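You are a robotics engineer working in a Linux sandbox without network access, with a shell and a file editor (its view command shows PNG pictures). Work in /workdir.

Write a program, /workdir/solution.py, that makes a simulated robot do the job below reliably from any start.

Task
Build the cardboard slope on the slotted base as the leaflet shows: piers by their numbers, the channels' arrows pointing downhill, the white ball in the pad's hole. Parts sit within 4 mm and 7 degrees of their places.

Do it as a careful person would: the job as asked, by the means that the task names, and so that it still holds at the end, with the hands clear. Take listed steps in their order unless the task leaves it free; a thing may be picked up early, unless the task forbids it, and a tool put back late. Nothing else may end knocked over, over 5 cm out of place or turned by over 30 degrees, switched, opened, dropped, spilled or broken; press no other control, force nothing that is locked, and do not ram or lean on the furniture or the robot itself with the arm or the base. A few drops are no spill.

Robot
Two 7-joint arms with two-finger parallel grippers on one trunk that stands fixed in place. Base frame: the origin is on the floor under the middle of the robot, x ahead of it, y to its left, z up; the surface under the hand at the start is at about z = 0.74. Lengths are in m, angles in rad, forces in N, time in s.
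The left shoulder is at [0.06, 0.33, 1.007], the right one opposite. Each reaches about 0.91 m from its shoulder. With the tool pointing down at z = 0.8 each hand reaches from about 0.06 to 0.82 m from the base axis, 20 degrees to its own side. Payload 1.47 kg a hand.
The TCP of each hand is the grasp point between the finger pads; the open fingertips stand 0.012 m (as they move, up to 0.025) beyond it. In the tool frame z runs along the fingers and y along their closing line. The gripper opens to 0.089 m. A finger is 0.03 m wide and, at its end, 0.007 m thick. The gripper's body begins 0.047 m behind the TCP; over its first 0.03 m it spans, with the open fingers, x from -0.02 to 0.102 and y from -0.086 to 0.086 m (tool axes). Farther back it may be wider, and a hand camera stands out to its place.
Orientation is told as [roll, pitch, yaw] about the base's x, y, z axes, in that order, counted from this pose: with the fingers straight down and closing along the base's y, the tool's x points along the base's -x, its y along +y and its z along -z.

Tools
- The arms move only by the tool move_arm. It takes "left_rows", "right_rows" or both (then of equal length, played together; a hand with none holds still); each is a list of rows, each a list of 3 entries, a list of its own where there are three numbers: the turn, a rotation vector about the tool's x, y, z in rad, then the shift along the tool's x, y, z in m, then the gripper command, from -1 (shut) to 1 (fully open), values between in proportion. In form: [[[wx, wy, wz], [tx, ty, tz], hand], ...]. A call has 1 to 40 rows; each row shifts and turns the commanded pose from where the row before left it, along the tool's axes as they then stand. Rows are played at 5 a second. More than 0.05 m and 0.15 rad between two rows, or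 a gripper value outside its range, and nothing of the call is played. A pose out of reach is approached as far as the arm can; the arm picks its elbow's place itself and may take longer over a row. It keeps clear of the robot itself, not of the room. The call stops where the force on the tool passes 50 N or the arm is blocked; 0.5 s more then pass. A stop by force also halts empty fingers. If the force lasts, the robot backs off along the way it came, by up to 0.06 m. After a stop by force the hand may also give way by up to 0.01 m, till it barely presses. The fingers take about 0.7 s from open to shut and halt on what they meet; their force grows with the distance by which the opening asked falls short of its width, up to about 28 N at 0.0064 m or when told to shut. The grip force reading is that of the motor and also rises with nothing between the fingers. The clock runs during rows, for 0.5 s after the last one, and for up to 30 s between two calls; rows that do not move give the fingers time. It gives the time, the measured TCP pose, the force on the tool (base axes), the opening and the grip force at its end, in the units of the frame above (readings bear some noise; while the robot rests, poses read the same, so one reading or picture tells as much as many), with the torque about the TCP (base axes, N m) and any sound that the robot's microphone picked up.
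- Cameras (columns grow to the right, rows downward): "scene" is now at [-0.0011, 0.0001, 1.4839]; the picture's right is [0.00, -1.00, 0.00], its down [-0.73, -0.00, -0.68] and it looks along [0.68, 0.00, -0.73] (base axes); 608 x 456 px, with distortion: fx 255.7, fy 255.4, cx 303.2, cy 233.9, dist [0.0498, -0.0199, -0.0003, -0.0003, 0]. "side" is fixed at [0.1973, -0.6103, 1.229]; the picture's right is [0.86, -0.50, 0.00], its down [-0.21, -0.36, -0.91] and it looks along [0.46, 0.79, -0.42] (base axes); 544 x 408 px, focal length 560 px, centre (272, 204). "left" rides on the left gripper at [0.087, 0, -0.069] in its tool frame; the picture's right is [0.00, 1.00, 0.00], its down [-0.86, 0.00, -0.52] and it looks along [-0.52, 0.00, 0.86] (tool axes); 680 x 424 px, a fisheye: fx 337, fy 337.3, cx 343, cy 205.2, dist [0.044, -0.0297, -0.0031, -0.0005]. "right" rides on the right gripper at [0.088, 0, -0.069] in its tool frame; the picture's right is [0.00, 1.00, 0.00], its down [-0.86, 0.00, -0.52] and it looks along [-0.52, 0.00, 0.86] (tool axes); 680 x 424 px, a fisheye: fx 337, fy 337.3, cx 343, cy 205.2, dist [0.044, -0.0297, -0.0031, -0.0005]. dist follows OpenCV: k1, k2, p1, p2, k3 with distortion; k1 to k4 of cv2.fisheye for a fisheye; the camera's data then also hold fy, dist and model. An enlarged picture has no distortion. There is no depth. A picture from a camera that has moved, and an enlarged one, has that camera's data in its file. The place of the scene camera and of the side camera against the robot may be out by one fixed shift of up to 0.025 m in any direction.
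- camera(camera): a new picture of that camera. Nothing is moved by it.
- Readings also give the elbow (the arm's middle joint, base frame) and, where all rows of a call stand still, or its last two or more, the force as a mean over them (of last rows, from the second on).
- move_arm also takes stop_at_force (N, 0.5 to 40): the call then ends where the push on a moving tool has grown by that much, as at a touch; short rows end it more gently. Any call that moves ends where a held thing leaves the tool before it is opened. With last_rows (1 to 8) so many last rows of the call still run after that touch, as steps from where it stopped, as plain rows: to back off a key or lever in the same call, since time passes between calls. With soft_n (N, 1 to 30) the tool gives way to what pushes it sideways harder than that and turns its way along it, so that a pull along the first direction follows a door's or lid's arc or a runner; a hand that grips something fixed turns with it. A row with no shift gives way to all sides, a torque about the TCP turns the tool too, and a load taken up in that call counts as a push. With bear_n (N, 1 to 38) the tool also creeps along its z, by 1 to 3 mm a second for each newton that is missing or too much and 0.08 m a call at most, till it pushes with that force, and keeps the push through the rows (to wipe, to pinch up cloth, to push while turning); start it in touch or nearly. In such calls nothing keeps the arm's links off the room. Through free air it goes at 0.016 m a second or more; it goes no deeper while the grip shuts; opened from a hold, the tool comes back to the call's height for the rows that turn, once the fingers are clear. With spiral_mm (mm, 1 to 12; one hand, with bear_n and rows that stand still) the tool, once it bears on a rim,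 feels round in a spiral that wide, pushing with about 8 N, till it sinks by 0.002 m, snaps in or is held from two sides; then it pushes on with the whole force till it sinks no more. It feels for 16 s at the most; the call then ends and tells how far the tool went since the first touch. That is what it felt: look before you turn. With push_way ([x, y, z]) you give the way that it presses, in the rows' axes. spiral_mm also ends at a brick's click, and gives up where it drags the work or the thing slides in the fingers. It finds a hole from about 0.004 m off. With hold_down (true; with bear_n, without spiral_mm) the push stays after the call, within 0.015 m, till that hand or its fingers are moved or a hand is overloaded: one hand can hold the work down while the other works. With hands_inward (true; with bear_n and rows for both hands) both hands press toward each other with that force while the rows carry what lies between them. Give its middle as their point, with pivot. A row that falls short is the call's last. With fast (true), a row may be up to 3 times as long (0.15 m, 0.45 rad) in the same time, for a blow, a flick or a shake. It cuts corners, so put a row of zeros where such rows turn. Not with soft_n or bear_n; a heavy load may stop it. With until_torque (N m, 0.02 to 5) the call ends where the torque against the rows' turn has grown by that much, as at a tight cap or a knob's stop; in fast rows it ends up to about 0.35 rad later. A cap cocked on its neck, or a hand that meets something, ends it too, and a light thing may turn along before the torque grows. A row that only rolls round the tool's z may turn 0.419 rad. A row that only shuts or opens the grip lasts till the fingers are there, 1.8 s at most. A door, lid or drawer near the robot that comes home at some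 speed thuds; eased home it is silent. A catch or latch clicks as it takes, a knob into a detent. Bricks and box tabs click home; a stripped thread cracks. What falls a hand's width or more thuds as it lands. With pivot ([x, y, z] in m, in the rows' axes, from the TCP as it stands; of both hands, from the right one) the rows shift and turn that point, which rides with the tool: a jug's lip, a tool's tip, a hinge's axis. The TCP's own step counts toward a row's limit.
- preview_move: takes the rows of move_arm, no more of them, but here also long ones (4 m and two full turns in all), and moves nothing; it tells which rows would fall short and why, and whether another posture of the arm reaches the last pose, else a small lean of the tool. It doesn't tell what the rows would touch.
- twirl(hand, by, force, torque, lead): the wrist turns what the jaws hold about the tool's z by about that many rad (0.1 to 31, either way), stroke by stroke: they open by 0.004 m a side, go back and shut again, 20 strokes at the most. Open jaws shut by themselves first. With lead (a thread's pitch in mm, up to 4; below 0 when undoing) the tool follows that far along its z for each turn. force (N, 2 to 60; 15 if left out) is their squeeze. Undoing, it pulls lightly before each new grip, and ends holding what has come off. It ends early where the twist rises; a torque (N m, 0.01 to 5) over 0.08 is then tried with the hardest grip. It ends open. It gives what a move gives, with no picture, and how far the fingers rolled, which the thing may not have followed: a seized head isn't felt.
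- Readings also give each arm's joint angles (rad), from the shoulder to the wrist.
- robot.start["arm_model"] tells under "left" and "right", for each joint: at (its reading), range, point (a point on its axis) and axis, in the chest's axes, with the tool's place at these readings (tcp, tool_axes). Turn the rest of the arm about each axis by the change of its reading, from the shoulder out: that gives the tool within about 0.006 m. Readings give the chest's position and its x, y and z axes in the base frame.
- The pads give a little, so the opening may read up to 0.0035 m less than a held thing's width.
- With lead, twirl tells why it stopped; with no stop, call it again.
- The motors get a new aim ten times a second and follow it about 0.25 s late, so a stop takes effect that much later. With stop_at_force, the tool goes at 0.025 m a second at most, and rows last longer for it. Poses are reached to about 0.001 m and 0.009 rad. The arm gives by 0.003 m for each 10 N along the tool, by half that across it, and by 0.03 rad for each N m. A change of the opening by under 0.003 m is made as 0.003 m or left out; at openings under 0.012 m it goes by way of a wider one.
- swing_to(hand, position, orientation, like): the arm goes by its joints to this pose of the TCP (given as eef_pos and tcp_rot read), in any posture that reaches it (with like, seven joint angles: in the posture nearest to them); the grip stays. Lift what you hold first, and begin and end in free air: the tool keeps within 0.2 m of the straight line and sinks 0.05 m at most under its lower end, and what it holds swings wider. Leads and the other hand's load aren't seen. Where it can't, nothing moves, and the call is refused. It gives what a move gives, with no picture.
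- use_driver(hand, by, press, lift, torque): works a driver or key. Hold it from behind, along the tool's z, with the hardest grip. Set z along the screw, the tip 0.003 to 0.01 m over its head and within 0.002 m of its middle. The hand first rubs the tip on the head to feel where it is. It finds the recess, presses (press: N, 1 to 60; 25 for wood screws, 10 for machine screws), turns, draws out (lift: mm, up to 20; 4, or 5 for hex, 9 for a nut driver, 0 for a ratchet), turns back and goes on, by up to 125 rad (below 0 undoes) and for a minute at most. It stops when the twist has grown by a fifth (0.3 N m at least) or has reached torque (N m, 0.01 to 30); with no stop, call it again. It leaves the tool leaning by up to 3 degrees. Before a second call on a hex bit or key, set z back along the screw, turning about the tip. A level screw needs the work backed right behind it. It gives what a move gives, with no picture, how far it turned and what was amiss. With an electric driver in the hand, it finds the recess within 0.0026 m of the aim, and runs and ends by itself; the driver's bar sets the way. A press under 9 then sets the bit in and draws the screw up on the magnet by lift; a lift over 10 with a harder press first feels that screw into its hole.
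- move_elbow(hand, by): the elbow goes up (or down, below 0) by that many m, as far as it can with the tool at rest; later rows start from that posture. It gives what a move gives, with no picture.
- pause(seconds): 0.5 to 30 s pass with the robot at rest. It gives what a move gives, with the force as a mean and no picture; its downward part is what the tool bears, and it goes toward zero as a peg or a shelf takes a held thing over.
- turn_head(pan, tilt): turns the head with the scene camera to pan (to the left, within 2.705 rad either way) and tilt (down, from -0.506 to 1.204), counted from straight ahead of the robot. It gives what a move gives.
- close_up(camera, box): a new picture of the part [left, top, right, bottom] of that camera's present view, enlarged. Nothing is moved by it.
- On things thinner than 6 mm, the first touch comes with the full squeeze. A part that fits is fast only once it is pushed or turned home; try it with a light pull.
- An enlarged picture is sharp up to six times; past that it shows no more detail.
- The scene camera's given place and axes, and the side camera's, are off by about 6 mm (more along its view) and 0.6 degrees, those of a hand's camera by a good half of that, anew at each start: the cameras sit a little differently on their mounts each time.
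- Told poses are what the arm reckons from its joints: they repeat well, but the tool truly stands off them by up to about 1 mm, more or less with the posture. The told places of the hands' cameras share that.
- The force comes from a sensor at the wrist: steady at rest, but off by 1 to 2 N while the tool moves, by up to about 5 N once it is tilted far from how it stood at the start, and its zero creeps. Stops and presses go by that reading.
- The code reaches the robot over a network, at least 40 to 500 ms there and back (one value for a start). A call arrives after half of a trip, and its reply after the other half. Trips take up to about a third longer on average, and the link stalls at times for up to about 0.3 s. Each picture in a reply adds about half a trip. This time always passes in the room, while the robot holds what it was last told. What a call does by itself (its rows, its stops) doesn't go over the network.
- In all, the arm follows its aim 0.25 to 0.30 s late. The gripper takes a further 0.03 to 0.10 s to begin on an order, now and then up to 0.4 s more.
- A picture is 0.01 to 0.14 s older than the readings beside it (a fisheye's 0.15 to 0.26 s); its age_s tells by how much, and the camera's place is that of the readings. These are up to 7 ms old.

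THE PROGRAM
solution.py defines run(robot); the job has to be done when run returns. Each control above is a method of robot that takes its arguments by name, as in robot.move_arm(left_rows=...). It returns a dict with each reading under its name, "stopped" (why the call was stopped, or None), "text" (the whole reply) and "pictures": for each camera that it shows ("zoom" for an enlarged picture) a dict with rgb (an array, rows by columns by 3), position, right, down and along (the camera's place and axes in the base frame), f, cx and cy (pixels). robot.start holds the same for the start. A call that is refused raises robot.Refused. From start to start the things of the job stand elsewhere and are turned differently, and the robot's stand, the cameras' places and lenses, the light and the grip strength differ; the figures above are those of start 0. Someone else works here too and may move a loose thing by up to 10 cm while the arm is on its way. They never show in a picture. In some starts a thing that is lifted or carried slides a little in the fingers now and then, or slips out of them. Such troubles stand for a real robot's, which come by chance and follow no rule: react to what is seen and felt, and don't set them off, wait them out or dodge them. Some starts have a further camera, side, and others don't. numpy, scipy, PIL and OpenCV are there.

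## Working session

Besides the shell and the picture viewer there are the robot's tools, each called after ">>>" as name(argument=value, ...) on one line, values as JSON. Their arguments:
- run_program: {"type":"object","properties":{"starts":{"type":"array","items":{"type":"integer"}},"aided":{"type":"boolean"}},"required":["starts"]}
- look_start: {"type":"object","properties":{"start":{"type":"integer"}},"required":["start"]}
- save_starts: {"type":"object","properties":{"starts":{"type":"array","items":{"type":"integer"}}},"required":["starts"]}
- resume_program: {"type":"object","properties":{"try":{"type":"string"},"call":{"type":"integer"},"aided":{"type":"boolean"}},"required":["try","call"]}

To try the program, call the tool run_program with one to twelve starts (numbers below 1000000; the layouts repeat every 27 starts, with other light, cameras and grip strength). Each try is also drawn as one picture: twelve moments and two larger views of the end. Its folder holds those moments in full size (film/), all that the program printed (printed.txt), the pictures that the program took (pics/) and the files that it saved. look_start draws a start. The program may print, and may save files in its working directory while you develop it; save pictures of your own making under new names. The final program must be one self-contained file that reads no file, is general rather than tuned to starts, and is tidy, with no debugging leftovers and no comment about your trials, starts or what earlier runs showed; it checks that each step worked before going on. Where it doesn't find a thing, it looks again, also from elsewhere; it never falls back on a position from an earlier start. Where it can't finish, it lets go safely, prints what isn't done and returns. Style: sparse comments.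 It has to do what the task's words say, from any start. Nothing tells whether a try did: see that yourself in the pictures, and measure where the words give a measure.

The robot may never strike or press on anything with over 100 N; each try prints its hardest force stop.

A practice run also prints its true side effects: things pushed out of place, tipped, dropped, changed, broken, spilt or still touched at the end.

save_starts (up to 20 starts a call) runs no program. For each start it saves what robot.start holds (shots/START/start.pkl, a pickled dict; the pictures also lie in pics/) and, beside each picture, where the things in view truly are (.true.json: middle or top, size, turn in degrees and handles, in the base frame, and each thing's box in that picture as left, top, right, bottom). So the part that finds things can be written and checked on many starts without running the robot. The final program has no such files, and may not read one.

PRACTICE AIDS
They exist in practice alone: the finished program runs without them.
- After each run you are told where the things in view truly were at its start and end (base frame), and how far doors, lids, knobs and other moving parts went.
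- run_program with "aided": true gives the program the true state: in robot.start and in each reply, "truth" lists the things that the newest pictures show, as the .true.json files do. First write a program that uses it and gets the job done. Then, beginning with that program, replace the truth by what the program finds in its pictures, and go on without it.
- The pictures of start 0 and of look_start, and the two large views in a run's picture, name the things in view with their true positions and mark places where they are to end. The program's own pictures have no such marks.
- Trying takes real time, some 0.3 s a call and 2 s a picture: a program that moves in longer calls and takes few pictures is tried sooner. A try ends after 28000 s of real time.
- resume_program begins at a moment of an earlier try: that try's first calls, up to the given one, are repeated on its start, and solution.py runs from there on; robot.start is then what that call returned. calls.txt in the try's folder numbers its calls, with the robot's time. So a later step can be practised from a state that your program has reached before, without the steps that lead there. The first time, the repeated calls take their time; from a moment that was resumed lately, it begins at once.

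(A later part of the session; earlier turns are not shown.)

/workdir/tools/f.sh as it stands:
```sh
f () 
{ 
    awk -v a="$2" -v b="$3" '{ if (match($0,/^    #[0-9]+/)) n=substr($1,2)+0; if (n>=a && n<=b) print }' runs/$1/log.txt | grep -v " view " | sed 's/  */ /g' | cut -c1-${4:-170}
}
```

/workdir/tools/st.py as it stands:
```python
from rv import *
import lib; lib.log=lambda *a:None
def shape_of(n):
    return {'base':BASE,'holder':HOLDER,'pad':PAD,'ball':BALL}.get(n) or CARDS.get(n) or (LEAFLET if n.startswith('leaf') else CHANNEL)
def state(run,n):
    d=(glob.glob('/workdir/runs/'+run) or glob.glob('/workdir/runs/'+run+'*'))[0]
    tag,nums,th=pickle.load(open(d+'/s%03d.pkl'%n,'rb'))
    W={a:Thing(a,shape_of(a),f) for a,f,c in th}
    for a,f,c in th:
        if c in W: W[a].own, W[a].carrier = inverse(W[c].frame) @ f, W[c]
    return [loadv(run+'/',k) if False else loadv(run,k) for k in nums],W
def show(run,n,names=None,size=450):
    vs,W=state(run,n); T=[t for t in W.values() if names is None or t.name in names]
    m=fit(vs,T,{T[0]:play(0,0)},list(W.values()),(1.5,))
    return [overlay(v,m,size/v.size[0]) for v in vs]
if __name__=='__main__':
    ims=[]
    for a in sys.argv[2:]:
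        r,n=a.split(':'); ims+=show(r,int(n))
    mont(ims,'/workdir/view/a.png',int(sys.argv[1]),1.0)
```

View /workdir/runs/035_start6/film.png

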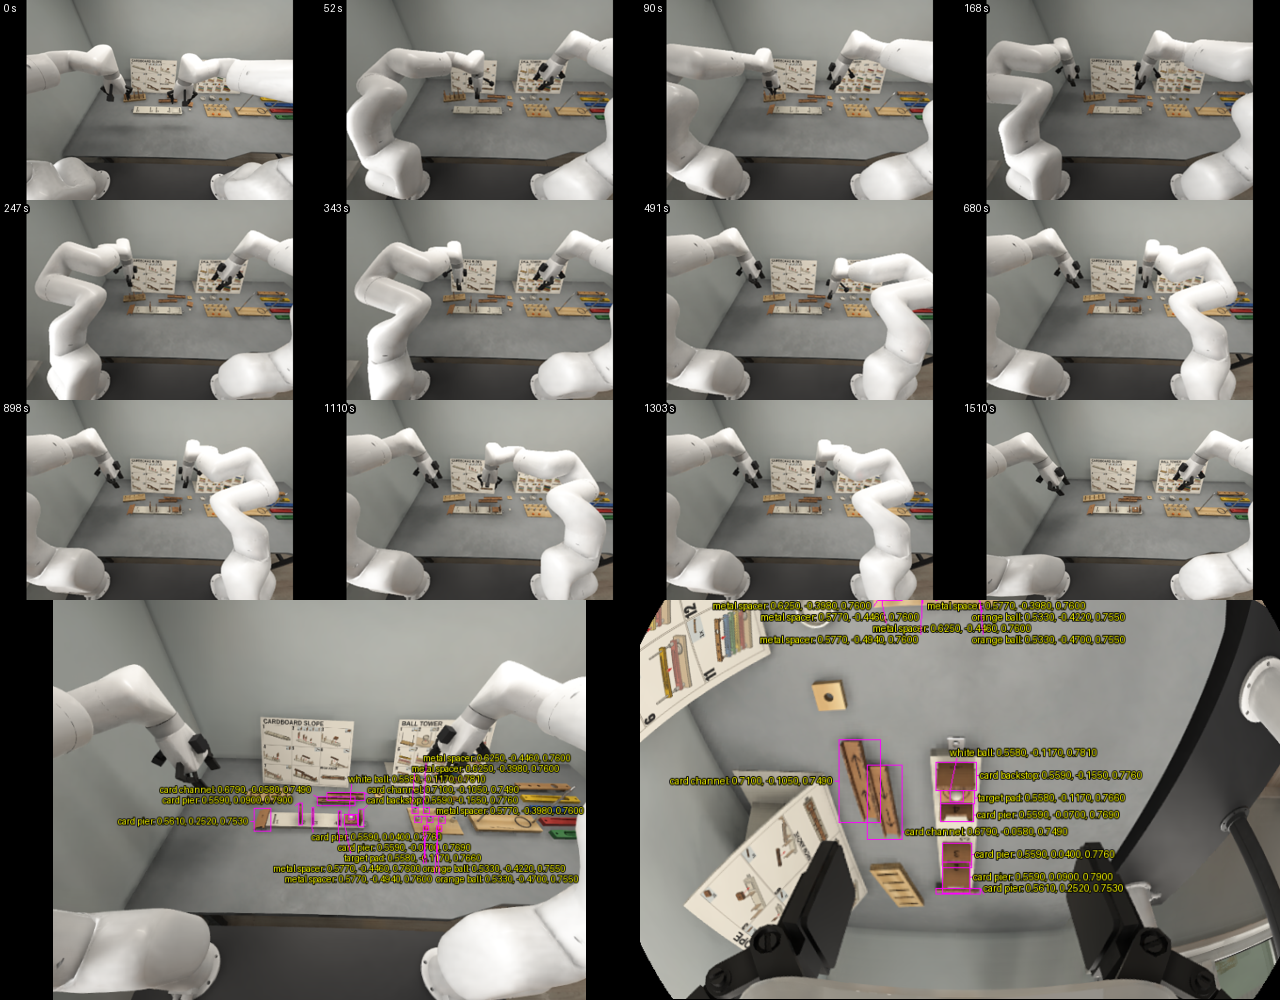

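```bash
cd /workdir; source tools/f.sh; f 035_start11 455 510 200; cat src/c_wfind.py
```

```text
 #455 958s r [ 807.1 -189. 791.9] y-160.5 l[ 7.5 -20.7] w32.8/0 F[0.6 0.3 0.1] e-0.28 J[ 0.2 1. 0. 1.2 0.1 0.6 -0.2] {'stop_at_force': 6} 
 confirm ball 1.0 [-0.1 -0.1 0. ] [0. 0. 0.] vs truth [-1.4 -0.8 0.5]
 #457 961s r [ 807.6 -189. 770.4] y-160.5 l[ 7.5 -20.7] w32.8/0 F[0.7 0.1 0. ] e-0.28 J[ 0.2 1. 0. 1.2 0.1 0.6 -0.2] {'stop_at_force': 5} 
 at grip [ 0.3 0.1 -0.6] [-0.1 0. 0.5] 
 #458 963s r [ 807.5 -189. 770.4] y-160.5 l[ 7.5 -20.7] w18.8/18 F[0.5 0.1 0. ] e-0.28 J[ 0.2 1. 0. 1.2 0.1 0.6 -0.2] 
 #459 964s r [ 807.5 -189. 787.6] y-160.5 l[ 7.4 -20.6] w18.8/18 F[0.2 0.6 0.1] e-0.28 J[ 0.2 1. 0. 1.2 0.1 0.6 -0.2] 
 #460 969s r [ 583.8 -130.5 898.5] y101.4 l[ 0.7 -2.2] w18.8/18 F[0.3 0.1 0.3] e-0.25 J[ 0.7 0.4 -0.3 1.8 0.1 1. 1.6] 
NOTE test drop ball 19 25
 #461 971s r [ 556.3 -122.9 820.1] y88.9 l[0. 0.3] w22.4/0 F[0. 0.2 0. ] e-0.23 J[ 0.7 0.4 -0.3 1.9 0.2 0.8 1.8] 
 TEXT heard: thud
SETBACK ball the ball slipped from the fingers
FIND ball [ 584. -126. 878.]
 #462 972s r [ 555.7 -123.2 892.7] y88.9 l[0. 0.2] w22.4/0 F[0.1 0.4 0.1] e-0.25 J[ 0.7 0.3 -0.4 1.9 0.1 1. 1.9] 
 #463 981s r [ 440. -99.3 1079.9] y11.2 l[-0.3 -4.8] w88.5/0 F[ 0.2 0.3 -0.3] e-0.34 J[ 0.8 -0.2 -0.2 1.9 -0.1 1.3 -2.7] 
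seek ball 1.0 [ 601.6 -124.7 749.5] [0. 0. 0.]
 confirm ball 0.88 [ 1. -0.1 0. ] [0. 0. 0.] vs truth [ 22.6 -2.8 -33.5]
== ball right cost 12.3 grip [ 9. -0. 20.] [180. 0. -0.] open 33 to base [ 556.6 -118.6 780.7] [ 0. 0. -90.3]
 #466 990s r [ 440. -99.2 1079.5] y11.0 l[-0.3 -4.8] w88.5/0 F[ 0. 0.1 -0.4] e-0.34 J[ 0.8 -0.2 -0.2 1.9 -0.1 1.3 -2.7] 
 #467 996s r [ 612.4 -123.9 880.5] y179.7 l[-0.3 -0.1] w33.3/0 F[0. 0.3 0.5] e-0.22 J[ 0.7 0.5 -0.4 1.6 0.2 1. 0.2] 
 confirm ball 0.45 [-1.6 -2.8 0. ] [0. 0. 0.] vs truth [ 21. -5.6 -33.5]
SETBACK ball the ball isn't where it was
FIND ball [ 601. -128. 750.]
 #469 997s r [ 612.1 -124.2 892. ] y179.9 l[-0.3 -0.1] w33.3/0 F[0. 0.3 0.1] e-0.23 J[ 0.7 0.5 -0.4 1.6 0.2 1.1 0.2] 
 #470 1004s r [ 439.9 -99. 1079.6] y11.4 l[ 0. -5.] w88.8/0 F[-0.1 0.4 -0.2] e-0.34 J[ 0.7 -0.2 -0.1 1.9 -0.1 1.3 -2.7] 
seek ball 1.0 [ 601.4 -125.6 749.5] [0. 0. 0.]
 confirm ball 0.88 [0.8 0.6 0. ] [0. 0. 0.] vs truth [ 22.2 -3. -33.5]
== ball right cost 13.7 grip [ 9. 0. 20.] [180. 0. 180.] open 33 to base [ 556.6 -118.6 780.7] [ 0. 0. -90.3]
 #473 1012s r [ 439.8 -99. 1079.5] y11.1 l[-0. -5.] w88.8/0 F[0. 0.2 0.1] e-0.34 J[ 0.7 -0.2 -0.1 1.9 -0.1 1.3 -2.7] 
 #474 1015s r [ 611.7 -124.3 879.3] y0.0 l[-0.2 0.2] w32.8/0 F[0.2 0.2 0.2] e-0.24 J[ 0.6 0.5 -0.3 1.6 0.1 1. -2.9] 
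 confirm ball 0.85 [-9.8 2.7 0. ] [0. 0. 0.] vs truth [ 12.4 -0.3 -33.5]
 #476 1020s r [ 601.6 -122.6 788.7] y0.0 l[-0.2 0.1] w32.8/0 F[-0.1 0.4 -0.1] e-0.23 J[ 0.6 0.6 -0.2 1.8 0.2 0.8 -2.9] {'stop_at_force': 6} 
 confirm ball 0.6 [0. 0. 0.] [0. 0. 0.] vs truth [ 12.4 -0.3 -33.5]
 #478 1022s r [ 601.9 -122.8 786.5] y0.0 l[-0.2 0.2] w32.8/0 F[-0.1 0. 0.3] e-0.23 J[ 0.6 0.6 -0.2 1.8 0.2 0.8 -2.9] {'stop_at_force': 5} stopped in row 3 (right hand): the force on the tool changed
 at grip [ -0.5 -0.5 -17. ] [ 0.2 0.2 -0. ] stopped in row 3 (right hand): the force on the tool changed by as much as was asked; the commanded pose now lies on the row's line, as far along as the too
 #479 1023s r [ 601.9 -122.8 786.6] y0.0 l[-0.2 0.1] w32.8/0 F[-0.1 -0.1 0.3] e-0.23 J[ 0.6 0.6 -0.2 1.8 0.2 0.8 -2.9] 
 #480 1025s r [ 601.8 -122.5 821.8] y0.0 l[-0.2 -0. ] w32.8/0 F[0.1 0.4 0.3] e-0.23 J[ 0.6 0.5 -0.2 1.7 0.2 0.9 -2.9] 
SETBACK ball the fingers missed the ball
FIND ball [ 592. -122. 750.]
 #481 1026s r [ 602.1 -122.9 892.2] y0.0 l[-0.2 0.1] w32.8/0 F[-0.3 0.1 -0.2] e-0.25 J[ 0.6 0.4 -0.2 1.7 0.1 1. -2.9] 
 #482 1029s r [ 440.1 -100. 1080.2] y11.1 l[ 0. -4.9] w88.8/0 F[-0.2 0.4 -0.1] e-0.34 J[ 0.7 -0.2 -0.1 1.9 -0.1 1.3 -2.7] 
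seek ball 0.96 [ 601. -125. 749.5] [0. 0. 0.]
 confirm ball 0.84 [1.3 0.8 0. ] [0. 0. 0.] vs truth [ 22.3 -2.2 -33.5]
== ball right cost 22.6 grip [ 9. -0. 20.] [180. 0. -0.] open 33 to base [ 556.6 -118.6 780.7] [ 0. 0. -90.3]
 #485 1038s r [ 440.5 -100.1 1080.3] y11.0 l[-0. -4.8] w88.8/0 F[0.4 0.2 0. ] e-0.34 J[ 0.7 -0.2 -0.1 1.9 -0.1 1.3 -2.7] 
 #486 1045s r [ 612.4 -124.1 880.6] y179.7 l[-0.1 -0.1] w33.3/0 F[0. 0.6 0.3] e-0.23 J[ 0.7 0.5 -0.4 1.6 0.2 1. 0.2] 
 confirm ball 0.4 [0. 0. 0.] [0. 0. 0.] vs truth [ 22.3 -2.2 -33.5]
SETBACK ball the ball isn't where it was
FIND ball [ 602. -124. 750.]
 #488 1046s r [ 611.5 -124.2 893.1] y179.8 l[-0. -0.1] w33.3/0 F[ 0.1 0.1 -0.1] e-0.23 J[ 0.7 0.5 -0.4 1.6 0.2 1.1 0.2] 
 #489 1052s r [ 440.4 -100.2 1079.2] y11.1 l[-0.2 -5.1] w88.8/0 F[ 0.1 0.4 -0.1] e-0.34 J[ 0.7 -0.2 -0.1 1.9 -0.1 1.3 -2.7] 
seek ball 1.0 [ 601.6 -125.6 749.5] [0. 0. 0.]
 confirm ball 0.92 [0.7 0.7 0. ] [0. 0. 0.] vs truth [ 22.2 -3. -33.5]
== ball right cost 23.7 grip [ 9. 0. 20.] [180. 0. 180.] open 33 to base [ 556.6 -118.6 780.7] [ 0. 0. -90.3]
 #492 1062s r [ 440.6 -100.2 1079.6] y11.1 l[-0.4 -5. ] w88.8/0 F[0. 0.4 0.1] e-0.33 J[ 0.7 -0.2 -0.1 1.9 -0.1 1.3 -2.7] 
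 #493 1065s r [ 611.5 -125. 879.9] y0.0 l[0. 0.1] w32.8/0 F[-0.2 0. 0.1] e-0.24 J[ 0.6 0.5 -0.3 1.6 0.1 1. -2.9] 
 confirm ball 0.75 [-9.5 3.5 0. ] [0. 0. 0.] vs truth [ 12.7 0.5 -33.5]
 #495 1070s r [ 602.1 -122.1 788.9] y0.0 l[0. 0.1] w32.8/0 F[0. 0.2 0.1] e-0.23 J[ 0.6 0.6 -0.2 1.8 0.2 0.8 -2.9] {'stop_at_force': 6} 
 confirm ball 0.55 [0. 0. 0.] [0. 0. 0.] vs truth [ 12.7 0.5 -33.5]
 #497 1072s r [ 602.1 -121.6 786.6] y0.0 l[0. 0.1] w32.8/0 F[-0.4 0.3 0.3] e-0.23 J[ 0.6 0.6 -0.2 1.8 0.2 0.8 -2.9] {'stop_at_force': 5} stopped in row 3 (right hand): the force on the tool changed
 at grip [ -0.4 -0.1 -17.1] [0. 0.1 0. ] stopped in row 3 (right hand): the force on the tool changed by as much as was asked; the commanded pose now lies on the row's line, as far along as the tool g
 #498 1073s r [ 602.1 -121.6 786.6] y0.0 l[ 0. -0.] w32.8/0 F[-0.5 0.2 0.2] e-0.23 J[ 0.6 0.6 -0.2 1.8 0.2 0.8 -2.9] 
 #499 1075s r [ 602.4 -122. 821.1] y0.0 l[ 0. -0.] w32.8/0 F[-0.1 0.2 0. ] e-0.23 J[ 0.6 0.5 -0.2 1.7 0.2 0.9 -2.9] 
SETBACK ball the fingers missed the ball
FIND ball [ 593. -121. 750.]
 #500 1076s r [ 602.7 -121.8 892.2] y0.0 l[ 0. -0.] w32.8/0 F[-0.6 0.2 -0.6] e-0.25 J[ 0.6 0.4 -0.2 1.7 0.1 1. -2.9] 
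 #501 1079s r [ 439.9 -99.5 1079.1] y10.8 l[ 0. -5.] w88.8/0 F[ 0.1 0.3 -0.4] e-0.34 J[ 0.7 -0.2 -0.1 1.9 -0.1 1.3 -2.7] 
seek ball 1.0 [ 601.1 -124.8 749.5] [0. 0. 0.]
 confirm ball 0.88 [ 1.1 -0.1 0. ] [0. 0. 0.] vs truth [ 22.2 -2.9 -33.5]
== ball right cost 32.7 grip [ 9. -0. 20.] [180. 0. -0.] open 33 to base [ 556.6 -118.6 780.7] [ 0. 0. -90.3]
 #504 1088s r [ 440.3 -99.5 1079.2] y10.8 l[ 0. -4.9] w88.8/0 F[ 0.1 0.2 -0.1] e-0.33 J[ 0.7 -0.2 -0.1 1.9 -0.1 1.3 -2.7] 
 #505 1095s r [ 612. -124.5 880.2] y179.8 l[-0.2 0. ] w32.8/0 F[-0.2 0.1 0.1] e-0.23 J[ 0.7 0.5 -0.4 1.6 0.2 1. 0.2] 
 confirm ball 0.4 [0. 0. 0.] [0. 0. 0.] vs truth [ 22.2 -2.9 -33.5]
SETBACK ball the ball isn't where it was
FIND ball [ 602. -125. 750.]
 #507 1096s r [ 611.9 -125.3 891.9] y179.8 l[-0.3 0. ] w32.8/0 F[0. 0.3 0.2] e-0.23 J[ 0.7 0.5 -0.4 1.6 0.2 1.1 0.2] 
 #508 1103s r [ 440.5 -99.6 1080. ] y11.2 l[-0.1 -5.2] w88.5/0 F[-0.2 0.3 0. ] e-0.33 J[ 0.7 -0.2 -0.1 1.9 -0.1 1.3 -2.7] 
seek ball 1.0 [ 601.4 -125.1 749.5] [0. 0. 0.]
 confirm ball 0.92 [1. 0.8 0. ] [0. 0. 0.] vs truth [ 22.4 -2.2 -33.5]
== ball right cost 33.6 grip [ 9. 0. 20.] [180. 0. 180.] open 33 to base [ 556.6 -118.6 780.7] [ 0. 0. -90.3]
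CELL = 2 * MM
BENCH = np.array([(0.36, -0.60), (0.96, 0.50)])


def about(point, radius):
    return np.array([point[:2] - radius, point[:2] + radius])


def table_grid(area, z):
    x, y = np.meshgrid(*(np.arange(low, high, CELL) for low, high in area.T), indexing="ij")
    return np.stack([x, y, np.full_like(x, TABLE + z)], -1)


def falls(view, tone, area, z):
    """For eight directions, maps of the level at height z that tell where the tone falls that way."""
    pixels = view.project(table_grid(area, z))
    level = view.read(tone, pixels)
    slope = np.stack([cv2.Sobel(level, cv2.CV_32F, 0, 1), cv2.Sobel(level, cv2.CV_32F, 1, 0)], -1) / 4
    size = np.linalg.norm(slope, axis=-1, keepdims=True)
    slope *= view.holds(pixels, 4)[..., None] * size / (size ** 2 + (1.5 * STEP_NEEDED[tone]) ** 2)
    ways = np.float32([(np.cos(angle), np.sin(angle)) for angle in np.arange(8) * 45 * DEG])
    return np.array([cv2.dilate(np.maximum(-slope @ way, 0) ** 2, np.ones((2, 2))) for way in ways])


def propose(view, shape, yaws, area, count):
    """The likeliest poses of the shape, upright on the table, with its origin in the area."""
    above = np.array([0.01, -0.02, 2.0])
    rows = shape.edges(above)
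    rows = rows[::max(1, len(rows) // 90)]
    places, ways = rows[:, :3], across(rows, above)
    border = int(np.linalg.norm(places[:, :2], axis=1).max() / CELL) + 2
    wider = area + np.array([[-border], [border]]) * CELL
    maps, layers = {}, []
    for z, tone in zip(np.round(places[:, 2] / (3 * MM)) * 3 * MM, rows[:, 9].astype(int)):
        if (tone, z) not in maps:
            maps[tone, z] = falls(view, tone, wider, z)
            if tone in (RED, YELLOW):
                maps[tone, z] = np.maximum(maps[tone, z], falls(view, tone, wider, min(z, 3 * MM)))
        layers.append(maps[tone, z])
    grid = table_grid(area - CELL / 2, 0)
    size = np.minimum(np.array(layers[0].shape[1:]) - 2 * border, grid.shape[:2])
    best, best_yaw = np.zeros(size, np.float32), np.zeros(size)
    for yaw in yaws:
        cells = np.round(places @ rot(UP * yaw).T / CELL).astype(int) + border
        sides = np.round((np.arctan2(ways[:, 1], ways[:, 0]) + yaw) / (45 * DEG)).astype(int) % 8
        score = np.zeros(size, np.float32)
        for layer, side, (i, j, _) in zip(layers, sides, cells):
            score += layer[side, i:i + size[0], j:j + size[1]]
        best_yaw[score > best] = yaw
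        best = np.maximum(best, score)
    frames, grid = [], grid[:size[0], :size[1]]
    for _ in range(count):
        cell = np.unravel_index(best.argmax(), best.shape)
        frames.append(flat(*grid[cell][:2], best_yaw[cell]))
        local = carry(inverse(frames[-1]), grid[..., :2] @ np.eye(2, 3) + UP * carry(frames[-1], shape.middle)[2])
        best[box_distance(local, np.array([[shape.low, shape.high]])) < 8 * MM] = 0
    return frames


def search(view, thing, yaws, area, others):
    """Poses of a thing that stands upright on the table, the best confirmed first."""
    found = [thing.at(frame) for frame in propose(view, thing.shape, np.arange(*yaws) * DEG, area, 3)]
    for candidate in found:
        refit([view], candidate, LOOSE, others)
    return sorted(found, key=lambda thing: -thing.fit)


def fit_mount(views, base):
    """Fits the base, and the way that the views' camera sits on its mount."""
    base.frame = flat(*base.frame[:2, 3], yaw_of(base.frame))
    free = {base: ON_TABLE, views[0].lens: MOUNT_PLAY, **dict.fromkeys(views, POSE_PLAY)}
    for _ in range(3):
        for view in views:
            seen = propose(view, BASE, yaw_of(base.frame) + np.arange(-3, 4) * DEG, about(base.middle, 0.03), 1)[0]
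            view.frame = view.frame @ inverse(view.camera) @ base.frame @ inverse(seen) @ view.camera
            fit([view], [base], {view: play(12, 1.5)}, spans=(7, 5, 3, 2))
        fit(views, [base], free, spans=(4,) + FINE)
        if base.fit > 0.92:
            return


def refit(views, thing, slack, others, spans=COARSE):
    """Fits one thing, within a play in the table's axes; a channel is turned to match its arrows."""
    tray = thing.at(pose(thing.middle))
    rider = thing.at(inverse(tray.frame) @ thing.frame, tray)
    rider.known = thing.known
    fit(views, [rider], {tray: slack}, others, spans)
    if thing.shape is CHANNEL and sum(arrow_contrast(view, rider, others) for view in views) < -0.04:
        rider.own = rider.own @ pose(axes=rot(UP * np.pi))
        fit(views, [rider], {tray: slack}, others, FINE)
    thing.frame, thing.fit = rider.frame, rider.fit


def fit_slid(views, part, hold, others):
    """Fits a held part from poses in which it has slid or swivelled out of its hold; keeps one that is clearly better."""
    closing, pads = np.abs(hold[1, :3]) > 0.7, pose(UP * 0.015)
    slack = play(np.where(closing, 1.5, 5), np.where(closing, 6, 2) * (part.shape is not BALL))
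    down = unit(-part.carrier.frame[2, :3] * (1, 0, 1))
    for way, turn in itertools.product((0, 4, 8, 13), signed(0, 9)):
        other = part.at(pads @ pose(down * way * MM, rot((0, turn * DEG, 0))) @ inverse(pads) @ hold, part.carrier)
        fit(views, [other], {other: slack}, others)
        if other.fit > part.fit + 0.07:
            part.own, part.fit = other.own, other.fit


def arrow_contrast(view, channel, others=()):
    """Above zero if the arrows point along the channel's x, below if they point the other way."""
    tones = []
    for points in (BARBS * (-1, 1, 1), BARBS):
        points = carry(channel.frame, points)
        shown = view.shows(points, [channel] + [other for other in others if other.name != channel.name])
        if shown.sum() < 3:
            return 0.0
        tones.append(view.read(LIGHT, view.project(points[shown])).mean())
    return tones[0] - tones[1]


def looks_white(view, ball, others):
    """Whether the ball's face is even, pale, and lighter than what lies round it."""
    angles = np.arange(24)[:, None] * 15 * DEG
    first = unit(np.cross(view.eye - ball.middle, (1, 0, 0)))
    rim = BALL.radius * (np.cos(angles) * first + np.sin(angles) * unit(np.cross(view.eye - ball.middle, first)))
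    face, around = (ball.middle + np.concatenate([rim * part for part in parts]) for parts in ((0.1, 0.3, 0.5), (1.6, 2)))
    face = face[view.shows(face, [other for other in others if other.name != ball.name])]
    around = around[view.shows(around)]
    if len(face) < 20 or len(around) < 10:
        return False
    light, red, yellow = (view.read(tone, view.project(face)) for tone in (LIGHT, RED, YELLOW))
    beside = np.median(view.read(LIGHT, view.project(around)))
    return np.ptp(light) < 0.6 and np.percentile(light, 80) > beside and np.median(red) < 0.08 and np.median(yellow) < 0.11


def pale_spots(view, grid):
    """For a level grid, how much lighter than its surroundings a pale spot of the ball's size is."""
    pixels = view.project(grid)
    light, red, yellow = (view.read(tone, pixels) for tone in (LIGHT, RED, YELLOW))
    offsets = np.round([(8 * np.cos(angle), 8 * np.sin(angle)) for angle in np.arange(12) * 30 * DEG]).astype(int)
    around = np.sort([np.roll(cv2.blur(light, (2, 2)), offset, (0, 1)) for offset in offsets], 0)[-3]
    pale = cv2.blur(np.maximum(red, yellow * 0.7), (3, 3)) < 0.08
    inner = cv2.erode(cv2.blur(light, (3, 3)), np.ones((2, 2)))
    return np.where(pale & view.holds(pixels, 8), inner - around, -1)


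def search_ball(view, others):
    """White balls on the table, the base, the holder or the pad, the best confirmed first."""
    found = []
    for level, count in ((0, 6), (DECK, 9), (DECK + 16, 11)):
        grid = table_grid(BENCH, (level + 12) * MM)
        score = pale_spots(view, grid)
        if level:
            floors = [other.distance(grid - 12 * MM * UP) for other in others if other.shape in (BASE, HOLDER, PAD)]
            score[np.min(floors, 0) > MM] = -1
        while len(found) < count and score.max() > -0.05:
            spot = grid[np.unravel_index(score.argmax(), score.shape)]
            score[np.linalg.norm(grid - spot, axis=-1) < 14 * MM] = -1
            if view.shows(spot[None], others)[0] and all(other.distance(spot) > 6 * MM for other in others):
                found.append(Thing("ball", BALL, flat(*spot[:2], 0, TABLE + (level + BALL_RADIUS) * MM)))
                refit([view], found[-1], play((5, 5, 0), 0), others, (4, 2.5, 1.5))
    return sorted((ball for ball in found if looks_white(view, ball, others)), key=lambda ball: -ball.fit)


def clutter_map(views, things):
    """Points of the table where every view that shows them has colour or edges that the things don't explain."""
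    grid = table_grid(BENCH, 8 * MM)
    votes, looks = np.zeros((2, *grid.shape[:2]))
    for view in views:
        pixels = view.project(grid)
        light, red, yellow = (view.read(tone, pixels) for tone in (LIGHT, RED, YELLOW))
        known = cv2.remap(view.mask(things), pixels.astype(np.float32), None, cv2.INTER_NEAREST)
        open_table = view.shows(grid.reshape(-1, 3)).reshape(known.shape) & (cv2.dilate(known, np.ones((9, 9))) == 0)
        odd = (cv2.morphologyEx(light, cv2.MORPH_GRADIENT, np.ones((3, 3))) > 0.2) | (np.hypot(red, yellow) > 0.12)
        votes += open_table & (cv2.dilate(np.uint8(odd & open_table), np.ones((3, 3))) > 0)
        looks += open_table
    taken = cv2.morphologyEx(np.uint8((votes == looks) & (looks > 0)), cv2.MORPH_OPEN, np.ones((3, 3)))
    return grid[::2, ::2][taken[::2, ::2] > 0]


def sort_cards(views, holder):
    """The slots of the cards in the holder, in the order whose outlines best cover the pictures' cardboard."""
    choices = [[Thing(name, CARDS[name], slot, holder) for name in CARDS] for slot in HOLDER_SLOTS]
    orders = list(itertools.permutations(range(len(CARDS))))
    scores = np.zeros(len(orders))
    for view in views:
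        masks = np.array([[view.mask([card]) for card in row] for row in choices], bool)
        doubtful = masks.any((0, 1)) & ~masks.all(1).any(0)
        if doubtful.sum() < 100:
            continue
        card_tone = np.percentile(view.tones[RED][masks.all(1).any(0)], 70)
        limit = card_tone * np.where(view.mask([holder])[doubtful], 0.62, 0.4)
        evidence = np.clip((view.tones[RED][doubtful] - limit) / (0.15 * card_tone), -1, 1)
        masks = masks[:, :, doubtful]
        scores += [evidence[masks[range(len(order)), order].any(0)].sum() for order in orders]
    log("order", np.sort(scores)[::-1][:4].round())  #DBG
    return [row[k] for row, k in zip(choices, orders[scores.argmax()])]


def stray_cardboard(view, others):
    """By pixel: 1 for cardboard that is none of the known things, -1 for anything else, 0 on known cardboard."""
    known = cv2.dilate(view.mask([other for other in others if other.shape.tone == RED]), np.ones((9, 9)))
    evidence = np.clip((view.tones[BROWN] - 0.06) / 0.014, -1, 1)
    return np.float32(np.where(known, np.minimum(evidence, 0), evidence))


def stray_spots(view, others, last):
    """Where on the table such cardboard shows, the nearest to the last place first."""
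    grid = table_grid(BENCH, 10 * MM)
    evidence = stray_cardboard(view, others)
    evidence[view.mask([other for other in others if other.shape is LEAFLET]) > 0] = -1
    level = cv2.blur(view.sample(evidence, grid), (7, 7))
    count, labels = cv2.connectedComponents(np.uint8(level > 0.5))
    return sorted((grid[labels == k].mean(0) for k in range(1, count)), key=lambda spot: np.linalg.norm(spot - last))


def outline_scores(views, maps, halves, places, turns):
    """How much stray cardboard a box covers in the pictures at each of its poses, less what lies just round it."""
    scores = np.zeros(len(places))
    for size, weight in ((halves, 2), (halves + 4 * MM, -1)):
        counts = np.maximum(np.round(size / (6 * MM)).astype(int), 1)
        for axis in range(3):
            ticks = [(-1, 1) if k == axis else (np.arange(n) * 2 + 1) / n - 1 for k, n in enumerate(counts)]
            points = places[:, None] + (np.array(list(itertools.product(*ticks))) * size) @ turns.transpose(0, 2, 1)
            for view, evidence in zip(views, maps):
                facing = np.abs((turns[:, :, axis] * unit(places - view.eye)).sum(1))
                scores += weight * view.sample(evidence, points).mean(1) * facing * size.prod() / size[axis]
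    sunk = np.maximum(TABLE - places[:, 2] + np.abs(turns[:, 2]) @ halves, 0)
    return scores / (halves.prod() / halves.min()) - sunk / 0.01


def rough_poses(views, maps, shape, point):
    """Poses of the shape's box near the point whose outlines match the stray cardboard, by a random search."""
    random, halves = np.random.default_rng(0), shape.high - shape.middle
    places = random.uniform((-0.16, -0.16, 0), (0.16, 0.16, 0.12), (300, 300, 3)) + (*point[:2], TABLE)
    votes = sum(view.sample(evidence, places) for view, evidence in zip(views, maps))
    places = places[votes > len(views) / 2]
    if not len(places):
        return []
    places = places[random.integers(len(places), size=1500)]
    turns = Rotation.from_quat(random.normal(size=(len(places), 4))).as_matrix()
    scores = outline_scores(views, maps, halves, places, turns)
    for scale, count in zip(np.geomspace(1, 0.08, 60), np.geomspace(500, 60, 60).astype(int)):
        best = np.argsort(-scores)[:count]
        places, turns, scores = places[best], turns[best], scores[best]
        steps = random.normal(size=(count, 6)) * play(10, 20) * scale * (random.random((count, 6)) < 0.5)
        trial = places + np.einsum("nij,nj->ni", turns, steps[:, :3]), turns @ rot(steps[:, 3:])
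        trial_scores = outline_scores(views, maps, halves, *trial)
        better = trial_scores > scores
        places[better], turns[better], scores[better] = trial[0][better], trial[1][better], trial_scores[better]
    chosen = []
    for k in np.argsort(-scores):
        if all(np.linalg.norm(places[k] - places[j]) > 0.012 or np.abs(np.diag(turns[k].T @ turns[j])).min() < 0.96
               for j in chosen):
            chosen.append(k)
    return [pose(places[k], turns[k]) @ pose(-shape.middle) for k in chosen[:3]]


def covered(view, evidence, thing, others):
    """The evidence at the pixels of an enlarged picture where the thing shows."""
    pixels = np.argwhere(view.mask([thing])[::2, ::2])[:, ::-1] * 2
    rays = carry(view.camera, np.c_[(pixels - view.centre) / view.focal, np.ones(len(pixels))])
    depths = np.minimum(thing.hits(view.eye, rays), 1)[:, None]
    shown = view.shows(view.eye + (rays - view.eye) * depths, [other for other in others if other.shape is not LEAFLET])
    return evidence[pixels[shown, 1], pixels[shown, 0]]


def flips(shape):
    """The turns of a shape after which its outline is much the same."""
    centre = pose(shape.middle + UP * 3 * MM * (shape is CHANNEL))
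    step = 90 if abs(np.diff(shape.high - shape.low)[1]) < 12 * MM else 180
    return [centre @ pose(axes=rot((angle * DEG, 0, 0))) @ inverse(centre) for angle in range(0, 360, step)]


def search_fallen(views, part, others, point, guesses):
    """The likeliest pose of a cardboard part that may lie anyhow near the point."""
    shape, maps, ranks = part.shape, [stray_cardboard(view, others) for view in views], {}

    def best_with(frames):
        for thing in map(part.at, frames):
            refit(views, thing, play(6, 8), others)
            evidence = np.concatenate([covered(view, image, thing, others) for view, image in zip(views, maps)] + [[-1]])
            thing.fit *= np.clip(min(evidence[evidence != 0].mean() + 0.3, 4 * evidence.mean()), 0, 1)
            ranks[thing] = evidence.sum() * (thing.fit + 0.3) * (1 + 0.04 * thing.frame[2, 2])
            thing.rank = ranks[thing]  #DBG
        search_fallen.ranks = sorted(ranks, key=ranks.get, reverse=True)  #DBG
        return max(ranks, key=ranks.get)

    frames = rough_poses(views, [cv2.GaussianBlur(evidence, (0, 0), 2) for evidence in maps], shape, point)
    best = best_with(guesses + [frame @ flip for frame in frames for flip in flips(shape)])
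    return best_with([best.frame @ flip @ pose(axes=rot(UP * yaw)) for flip in flips(shape) for yaw in (0, np.pi)])
```

```bash
cd /workdir; cat tools/tf.py; cat tools/common.py 2>/dev/null; ls tools; grep -n "#46[45] view" runs/035_start11/log.txt
```

```text
from st import *
import time
def fallen(path):
    d,n=path.split('/')[-2],int(path[-7:-4])
    name,point,truth,frames=pickle.load(open(path,'rb'))
    vs,W=state(d,n)
    for v,f in zip(vs,frames): v.frame=f
    part=W.pop(name); part=part.at(part.frame)
    for t in W.values(): t.known=True
    return vs,part,list(W.values()),point,truth,W
def tr(truth,part):
    w={'pi':'pier','ba':'backstop','lo':'channel','up':'channel','pa':'pad'}[part.name[:2]]
    r=[t for t in truth or [] if w in t['name'] and 'holder' not in t['name'] and 'centre' in t and (part.name not in CARDS or abs(max(t['size'])*1000-max(HEIGHTS[part.name],52))<.5)]
    return min(r,key=lambda t:np.linalg.norm(part.middle-t['centre'])) if r else None
if __name__=='__main__':
    ims=[]
    for p in sys.argv[2:]:
        vs,part,others,point,truth,W=fallen(p)
        t0=time.time()
        G=[W['base'].frame@seat(part.name)]+([W['holder'].frame@x for x in HOLDER_SLOTS] if part.name in CARDS and 'holder' in W else [])
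        search_fallen(vs,part,others,point,G); F=search_fallen.ranks
        t=tr(truth,F[0]); tilt=lambda f:int(round(np.arccos(np.clip(f.frame[2,2],-1,1))/DEG))
        alt=[f for f in F if not f.is_at(F[0],4,10)][:1]
        print(p.split('runs/')[-1][:-4].replace('start','s'),part.name[:2]+part.name[-1],'%.1fs'%(time.time()-t0),'%.2f'%F[0].fit,'e%.0f'%np.abs((F[0].middle-t['centre'])*1000).max() if t else '-','t%d/%s'%(tilt(F[0]),t and t['tilt']),'far%.0f'%(np.linalg.norm(point[:2]-t['centre'][:2])*1000) if t else '',*['alt %.2f r%.2f t%d'%(f.fit,f.rank/F[0].rank,tilt(f)) for f in alt])
        if sys.argv[1]!='-':
            m=fit(vs,[F[0]],{F[0]:play(0,0)},others,(1.5,))
            ims+=[overlay(v,m,420/v.size[0]) for v in vs]
            if sys.argv[1]=='e': ims+=[cv2.resize(np.dstack([np.uint8(127+127*stray_cardboard(v,others))]*3),ims[-3+0].shape[1::-1]) for v in vs]
    if ims: mont(ims,'/workdir/view/a.png',3,1.0)
__pycache__
brief.py
build.py
cal1.py
cal2.py
cal3.py
cal4.py
cam.py
data.py
downs.py
draw.py
ed.py
f.sh
fs.py
ih.py
j3.py
lay.py
lay2.py
lay3.py
lib.py
m1.py
m2.py
m3.py
mont.py
probe12.py
probe_lib.py
pv.py
resume.py
rv.py
slips.py
st.py
summ.py
sv.py
t1.py
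t10.py
t11.py
t12.py
t13.py
t14.py
t15.py
t2.py
t3.py
t4.py
t5.py
t6.py
t7.py
t8.py
t9.py
tb.py
tf.py
th.py
th2.py
tp.py
tr.py
trv.py
v12.py
709:    #464 view 152 right
711:    #465 view 153 right
```

```bash
cd /workdir; cat src/a_geom.py src/c_vision.py
```

```text
"""Builds the cardboard slope in the leaflet's order: piers, pad, backstop, channels, ball."""
import collections
import contextlib
import functools
import itertools

import cv2
import numpy as np
from scipy.spatial.transform import Rotation

MM = 0.001
DEG = np.pi / 180
TABLE = 0.74
UP = np.array([0.0, 0.0, 1.0])
POINTING_DOWN = np.diag([-1.0, 1.0, -1.0])
HANDS = ("left", "right")


def rot(vector):
    return Rotation.from_rotvec(vector).as_matrix()


def rotvec(matrix):
    return Rotation.from_matrix(matrix).as_rotvec()


def pose(place=(0, 0, 0), axes=None):
    out = np.eye(4)
    out[:3, 3] = place
    if axes is not None:
        out[:3, :3] = axes
    return out


def flat(x, y, yaw=0.0, z=TABLE):
    return pose((x, y, z), rot(UP * yaw))


def inverse(frame):
    return pose(-frame[:3, :3].T @ frame[:3, 3], frame[:3, :3].T)


def carry(frame, points):
    return np.asarray(points) @ frame[:3, :3].T + frame[:3, 3]


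def nudged(frame, step):
    return frame @ pose(step[:3], rot(step[3:]))


def shifted(frame, by):
    return pose(by) @ frame


def difference(a, b):
    """The step, in a's axes, that leads from a to b."""
    between = inverse(a) @ b
    return np.r_[between[:3, 3], rotvec(between[:3, :3])]


def unit(vectors):
    return vectors / (np.linalg.norm(vectors, axis=-1, keepdims=True) + 1e-12)


def yaw_of(frame):
    return np.arctan2(frame[1, 0], frame[0, 0])


def play(shift, turn):
    """Bounds for a step, from mm and degrees."""
    return np.r_[np.broadcast_to(shift, 3) * MM, np.broadcast_to(turn, 3) * DEG]


def signed(*values):
    return [sign * value for value in values for sign in (1, -1)[:1 + bool(value)]]


def box(x, y, z):
    """A box from three ranges in mm; a single number stands for a range about zero."""
    return np.array([(-r, r) if np.isscalar(r) else sorted(r) for r in (x, y, z)], float).T * MM


def box_distance(points, boxes):
    beyond = np.maximum(boxes[:, 0] - points[..., None, :], points[..., None, :] - boxes[:, 1])
    return (np.linalg.norm(np.maximum(beyond, 0), axis=-1) + np.minimum(beyond.max(-1), 0)).min(-1)


def lowest(frame, boxes):
    return frame[2, 3] + (boxes * frame[2, :3]).min(1).sum(1).min()


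def first_hit(origin, points, boxes):
    """Where the rays from origin through the points enter the boxes: 1 is at the point."""
    ways = (points - origin)[:, None, :] + 1e-12
    low, high = (boxes[:, 0] - origin) / ways, (boxes[:, 1] - origin) / ways
    enter, leave = np.minimum(low, high).max(-1), np.maximum(low, high).min(-1)
    return np.where((enter < leave) & (enter > 0), enter, np.inf).min(-1)


def surface_points(boxes, spacing):
    points = []
    for low, high in boxes:
        ticks = [np.linspace(a, b, int(np.ceil((b - a) / spacing)) + 1) for a, b in zip(low, high)]
        grid = np.stack(np.meshgrid(*ticks), -1).reshape(-1, 3)
        points.append(grid[(np.isclose(grid, low) | np.isclose(grid, high)).any(1)])
    points = np.concatenate(points)
    return points[box_distance(points, boxes) > -0.5 * MM]


ON_TABLE = play((10, 10, 0), (0, 0, 10))
LOOSE = play((10, 10, 0.5), (0.3, 0.3, 10))
MOUNT_PLAY = play((4, 4, 6), 0.5)
POSE_PLAY = play(0.6, 0.1)
FINE = (3, 2, 1.5, 1.0)
COARSE = (6, 4, 2.5, 1.5, 1.0)


class Lens:
    """What is learnt about one camera: how it truly sits on its mount, and its colour cast."""

    def __init__(self):
        self.frame = np.eye(4)
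        self.gains = None


class View:
    """A picture with its camera, as maps of lightness and colour. Brown tells cardboard from wood."""

    def __init__(self, picture, lens, screens=()):
        self.lens, self.screens = lens, screens
        axes = np.array([picture[key] for key in ("right", "down", "along")], float).T
        self.told = pose(picture["position"], Rotation.from_matrix(axes).as_matrix())
        self.frame = np.eye(4)
        self.focal = np.array([picture["f"], picture.get("fy", picture["f"])])
        self.centre = np.array([picture["cx"], picture["cy"]]) - 0.5
        self.model, self.dist = picture.get("model"), picture.get("dist")
        rgb = cv2.GaussianBlur(np.asarray(picture["rgb"], np.float32), (0, 0), 0.7)
        self.size = np.array(rgb.shape[1::-1])
        if lens.gains is None:
            lit = rgb[(rgb.min(2) > 30) & (rgb.max(2) < 240)]
            lens.gains = 1 / np.median(lit / lit.mean(1, keepdims=True), 0)
        r, g, b = cv2.split((rgb * lens.gains).astype(np.float32))
        floor = 0.12 * np.percentile(g, 70)
        light = np.log((r + g + b) / 3 + floor)
        red, yellow = (r - g) / (r + g + floor), (g - b) / (g + b + floor)
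        self.tones = [light, red, yellow, red - 0.4 * yellow, light, light]
        self.rgb = picture["rgb"]  #DBG

    @property
    def camera(self):
        return self.told @ self.lens.frame @ self.frame

    @property
    def eye(self):
        return self.camera[:3, 3]

    def pixels(self, local):
        x, y, z = local[..., 0], local[..., 1], local[..., 2]
        if self.model == "fisheye":
            radius = np.hypot(x, y) + 1e-12
            angle = np.minimum(np.arctan2(radius, z), 1.4)
            scale = angle * np.polyval(np.r_[self.dist[::-1], 1], angle ** 2) / radius
        else:
            scale = 1 / np.maximum(z, 1e-3)
            if self.model:
                square = np.minimum((x * x + y * y) * scale ** 2, 3)
                scale = scale * (1 + square * (self.dist[0] + square * self.dist[1]))
        return np.stack([x * scale, y * scale], -1) * self.focal + self.centre

    def project(self, points):
        return self.pixels(carry(inverse(self.camera), points))

    def holds(self, pixels, margin=2):
        inside = ((pixels > margin) & (pixels < self.size - 1 - margin)).all(-1)
        if self.model == "fisheye":
            inside &= np.linalg.norm((pixels - self.centre) / self.focal, axis=-1) < 1.0
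        return inside

    def read(self, tone, pixels):
        where = pixels.reshape(len(pixels), -1, 2).astype(np.float32)
        values = cv2.remap(self.tones[tone], where, None, cv2.INTER_LINEAR, borderMode=cv2.BORDER_REPLICATE)
        return values.reshape(pixels.shape[:-1])

    def sample(self, image, points):
        """A map of the picture's size, read at a grid of points; 0 outside it."""
        return cv2.remap(image, self.project(points).astype(np.float32), None, cv2.INTER_LINEAR)

    def shows(self, points, things=()):
        """Which points lie in the picture, hidden neither by the grippers nor by the things."""
        shown = self.holds(self.project(points), 4)
        for frame, boxes in self.screens:
            shown &= first_hit(carry(inverse(frame), self.eye), carry(inverse(frame), points), boxes) > 1
        for thing in things:
            shown &= thing.hits(self.eye, points) > 0.985
        return shown

    def mask(self, things):
        """The pixels that the things cover."""
        mask = np.zeros(self.size[::-1], np.uint8)
        for thing in things:
            for corners in thing.shape.corners:
                steps = [np.linspace(corners[k], corners[k + 4], 2 + int(np.ptp(corners[:, 0]) / 0.05)) for k in range(4)]
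                pixels = np.clip(self.project(carry(thing.frame, np.stack(steps, 1))), -3000, 3000)
                for piece in np.concatenate([pixels[:-1], pixels[1:]], 1):
                    cv2.fillConvexPoly(mask, cv2.convexHull(np.round(piece * 4).astype(np.int32)), 1, shift=2)
        return mask


def visible_edges(view, thing, scene):
    """The thing's edge samples that should show in the view, in its own axes."""
    eye = carry(inverse(thing.frame), view.eye)
    rows = thing.shape.edges(eye)
    rows = rows[view.holds(view.project(carry(thing.frame, rows[:, :3])), 4)]
    outside, inside = (carry(thing.frame, rows[:, :3] + by * MM * across(rows, eye)) for by in (1.5, -1.5))
    others = [other for other in scene if other.name != thing.name]
    keep = view.shows(outside, others) & view.shows(inside, others)
    for other in others:
        if other.shape.tone == RED:
            keep &= ~np.isin(rows[:, 9], (RED, YELLOW, BROWN)) | np.isinf(other.hits(view.eye, outside))
        elif other.shape is HOLDER:
            rows[(rows[:, 9] == RED) & np.isfinite(other.hits(view.eye, outside)), 9] = BROWN
    return rows[keep]


# By tone: the least step that makes an edge, and how unsure its place is, in pixels and in metres.
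STEP_NEEDED = np.array([0.07, 0.035, 0.04, 0.014, 0.07, 0.045])
EDGE_BLUR = np.array([0.45, 0.7, 0.7, 0.8, 0.45, 0.45])
EDGE_DOUBT = np.array([0.2, 0.25, 0.55, 0.3, 0.9, 0.2]) * MM


class Match:
    """Edge samples of one thing in one view, and where the picture shows them."""

    def __init__(self, view, thing, rows, span):
        self.view, self.thing, self.points = view, thing, rows[:, :3]
        world, turn = carry(thing.frame, self.points), thing.frame[:3, :3].T
        pixels = view.project(world)
        tangent = unit(view.project(world + 1e-4 * rows[:, 3:6] @ turn) - pixels)
        normal = tangent[:, ::-1] * (1, -1)
        falling = view.project(world + 1e-4 * rows[:, 6:9] @ turn) - pixels
        self.normal = normal * np.sign((normal * falling).sum(1))[:, None]
        scale = view.focal[0] / np.linalg.norm(world - view.eye, axis=1)
        tones = rows[:, 9].astype(int)
        self.noise = np.maximum(EDGE_BLUR[tones], EDGE_DOUBT[tones] * scale)
        step = np.maximum(0.5, span * scale / 10)
        offsets, aside = np.arange(-13, 14), np.linspace(-1, 1, 5)
        reach = np.maximum(1.0, 0.9 * MM * scale)
        grid = (pixels[:, None, None] + (step[:, None] * self.normal)[:, None, None] * offsets[:, None, None]
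                + (reach[:, None] * tangent)[:, None, None] * aside[:, None])
        profile = np.zeros(grid.shape[:2])
        for tone in set(tones):
            profile[tones == tone] = view.read(tone, grid[tones == tone]).mean(2)
        grey = np.isin(tones, (LIGHT, BEVEL))
        profile[grey] = np.exp(profile[grey] - profile[grey].mean(1, keepdims=True))
        drop = (profile[:, :-4] + profile[:, 1:-3] - profile[:, 3:-1] - profile[:, 4:]) / 2
        drop[tones == EITHER] = np.abs(drop[tones == EITHER])
        inner = drop[:, 1:-1]
        peaks = (inner >= drop[:, :-2]) & (inner >= drop[:, 2:]) & (inner > STEP_NEEDED[tones, None])
        spread = (offsets[3:-3] * (step / np.maximum(span * scale, 1.5))[:, None]) ** 2
        best = (np.where(peaks, np.sqrt(np.abs(inner)), 0) * np.exp(-spread)).argmax(1)
        index = np.arange(len(best))
        before, peak, after = (drop[index, best + k] for k in range(3))
        fine = np.clip((before - after) / (2 * np.minimum(before - 2 * peak + after, -1e-6)), -0.5, 0.5)
        self.found = peaks[index, best]
        self.seen = pixels + ((best - 10 + fine) * step)[:, None] * self.normal
        self.slack = np.maximum(self.noise * 2, span * scale * 0.35)

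    def errors(self):
        return ((self.view.project(carry(self.thing.frame, self.points)) - self.seen) * self.normal).sum(1)

    def agreeing(self):
        return self.found & (np.abs(self.errors()) < 3 * self.noise)

    def slopes(self, mover):
        """How the errors change with a step of the mover in its own axes; None if it has no part in them."""
        if mover is self.view or mover is self.view.lens:
            frame, sign = self.view.camera, -1
        elif mover is self.thing or mover is self.thing.carrier:
            frame, sign = mover.frame, 1
        else:
            return None
        world = carry(self.thing.frame, self.points)
        moved = self.view.project(world + 1e-5 * frame[:3, :3].T[:, None]) - self.view.project(world)
        pull = (moved * self.normal).sum(2).T / 1e-5
        return sign * np.c_[pull, np.cross(carry(inverse(frame), world), pull)]


def fit(views, things, free, others=(), spans=COARSE):
    """Moves the free things, views and lenses, each within its play, till the things' edges lie on the pictures'.

    Each thing's fit becomes the share of its visible edges that the pictures confirm. Where too few are visible,
    a known thing has the benefit of the doubt."""
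    origins = [getattr(mover, "own", np.eye(4)) for mover in free]
    scale = np.concatenate(list(free.values()))
    names = {thing.name for thing in things}
    scene = list(things) + [other for other in others if other.name not in names]
    matches = []
    for span in spans:
        pairs = [(view, thing, visible_edges(view, thing, scene)) for view in views for thing in things]
        matches = [Match(*pair, span * MM) for pair in pairs if len(pair[2]) > 3]
        slopes = [np.hstack([np.zeros((len(match.points), 6)) if part is None else part
                             for part in map(match.slopes, free)]) * scale for match in matches]
        for _ in range(3):
            moved = np.concatenate([difference(origin, getattr(mover, "own", mover.frame))
                                    for origin, mover in zip(origins, free)])
            normal, side = np.eye(len(scale)), -moved / np.where(scale > 0, scale, np.inf)
            for match, rows in zip(matches, slopes):
                errors = match.errors()
                weights = 0.25 * match.found / (match.noise * (1 + (errors / match.slack) ** 2)) ** 2
                normal += rows.T @ (rows * weights[:, None])
                side -= rows.T @ (weights * errors)
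            for mover, step in zip(free, (np.linalg.solve(normal, side) * scale).reshape(-1, 6)):
                mover.frame = nudged(mover.frame, step)
    for thing in things:
        verdicts = [verdict for match in matches if match.thing is thing for verdict in match.agreeing()]
        thing.fit = np.mean(verdicts + [thing.known] * max(thing.shape.enough - len(verdicts), 0))
    return matches
```

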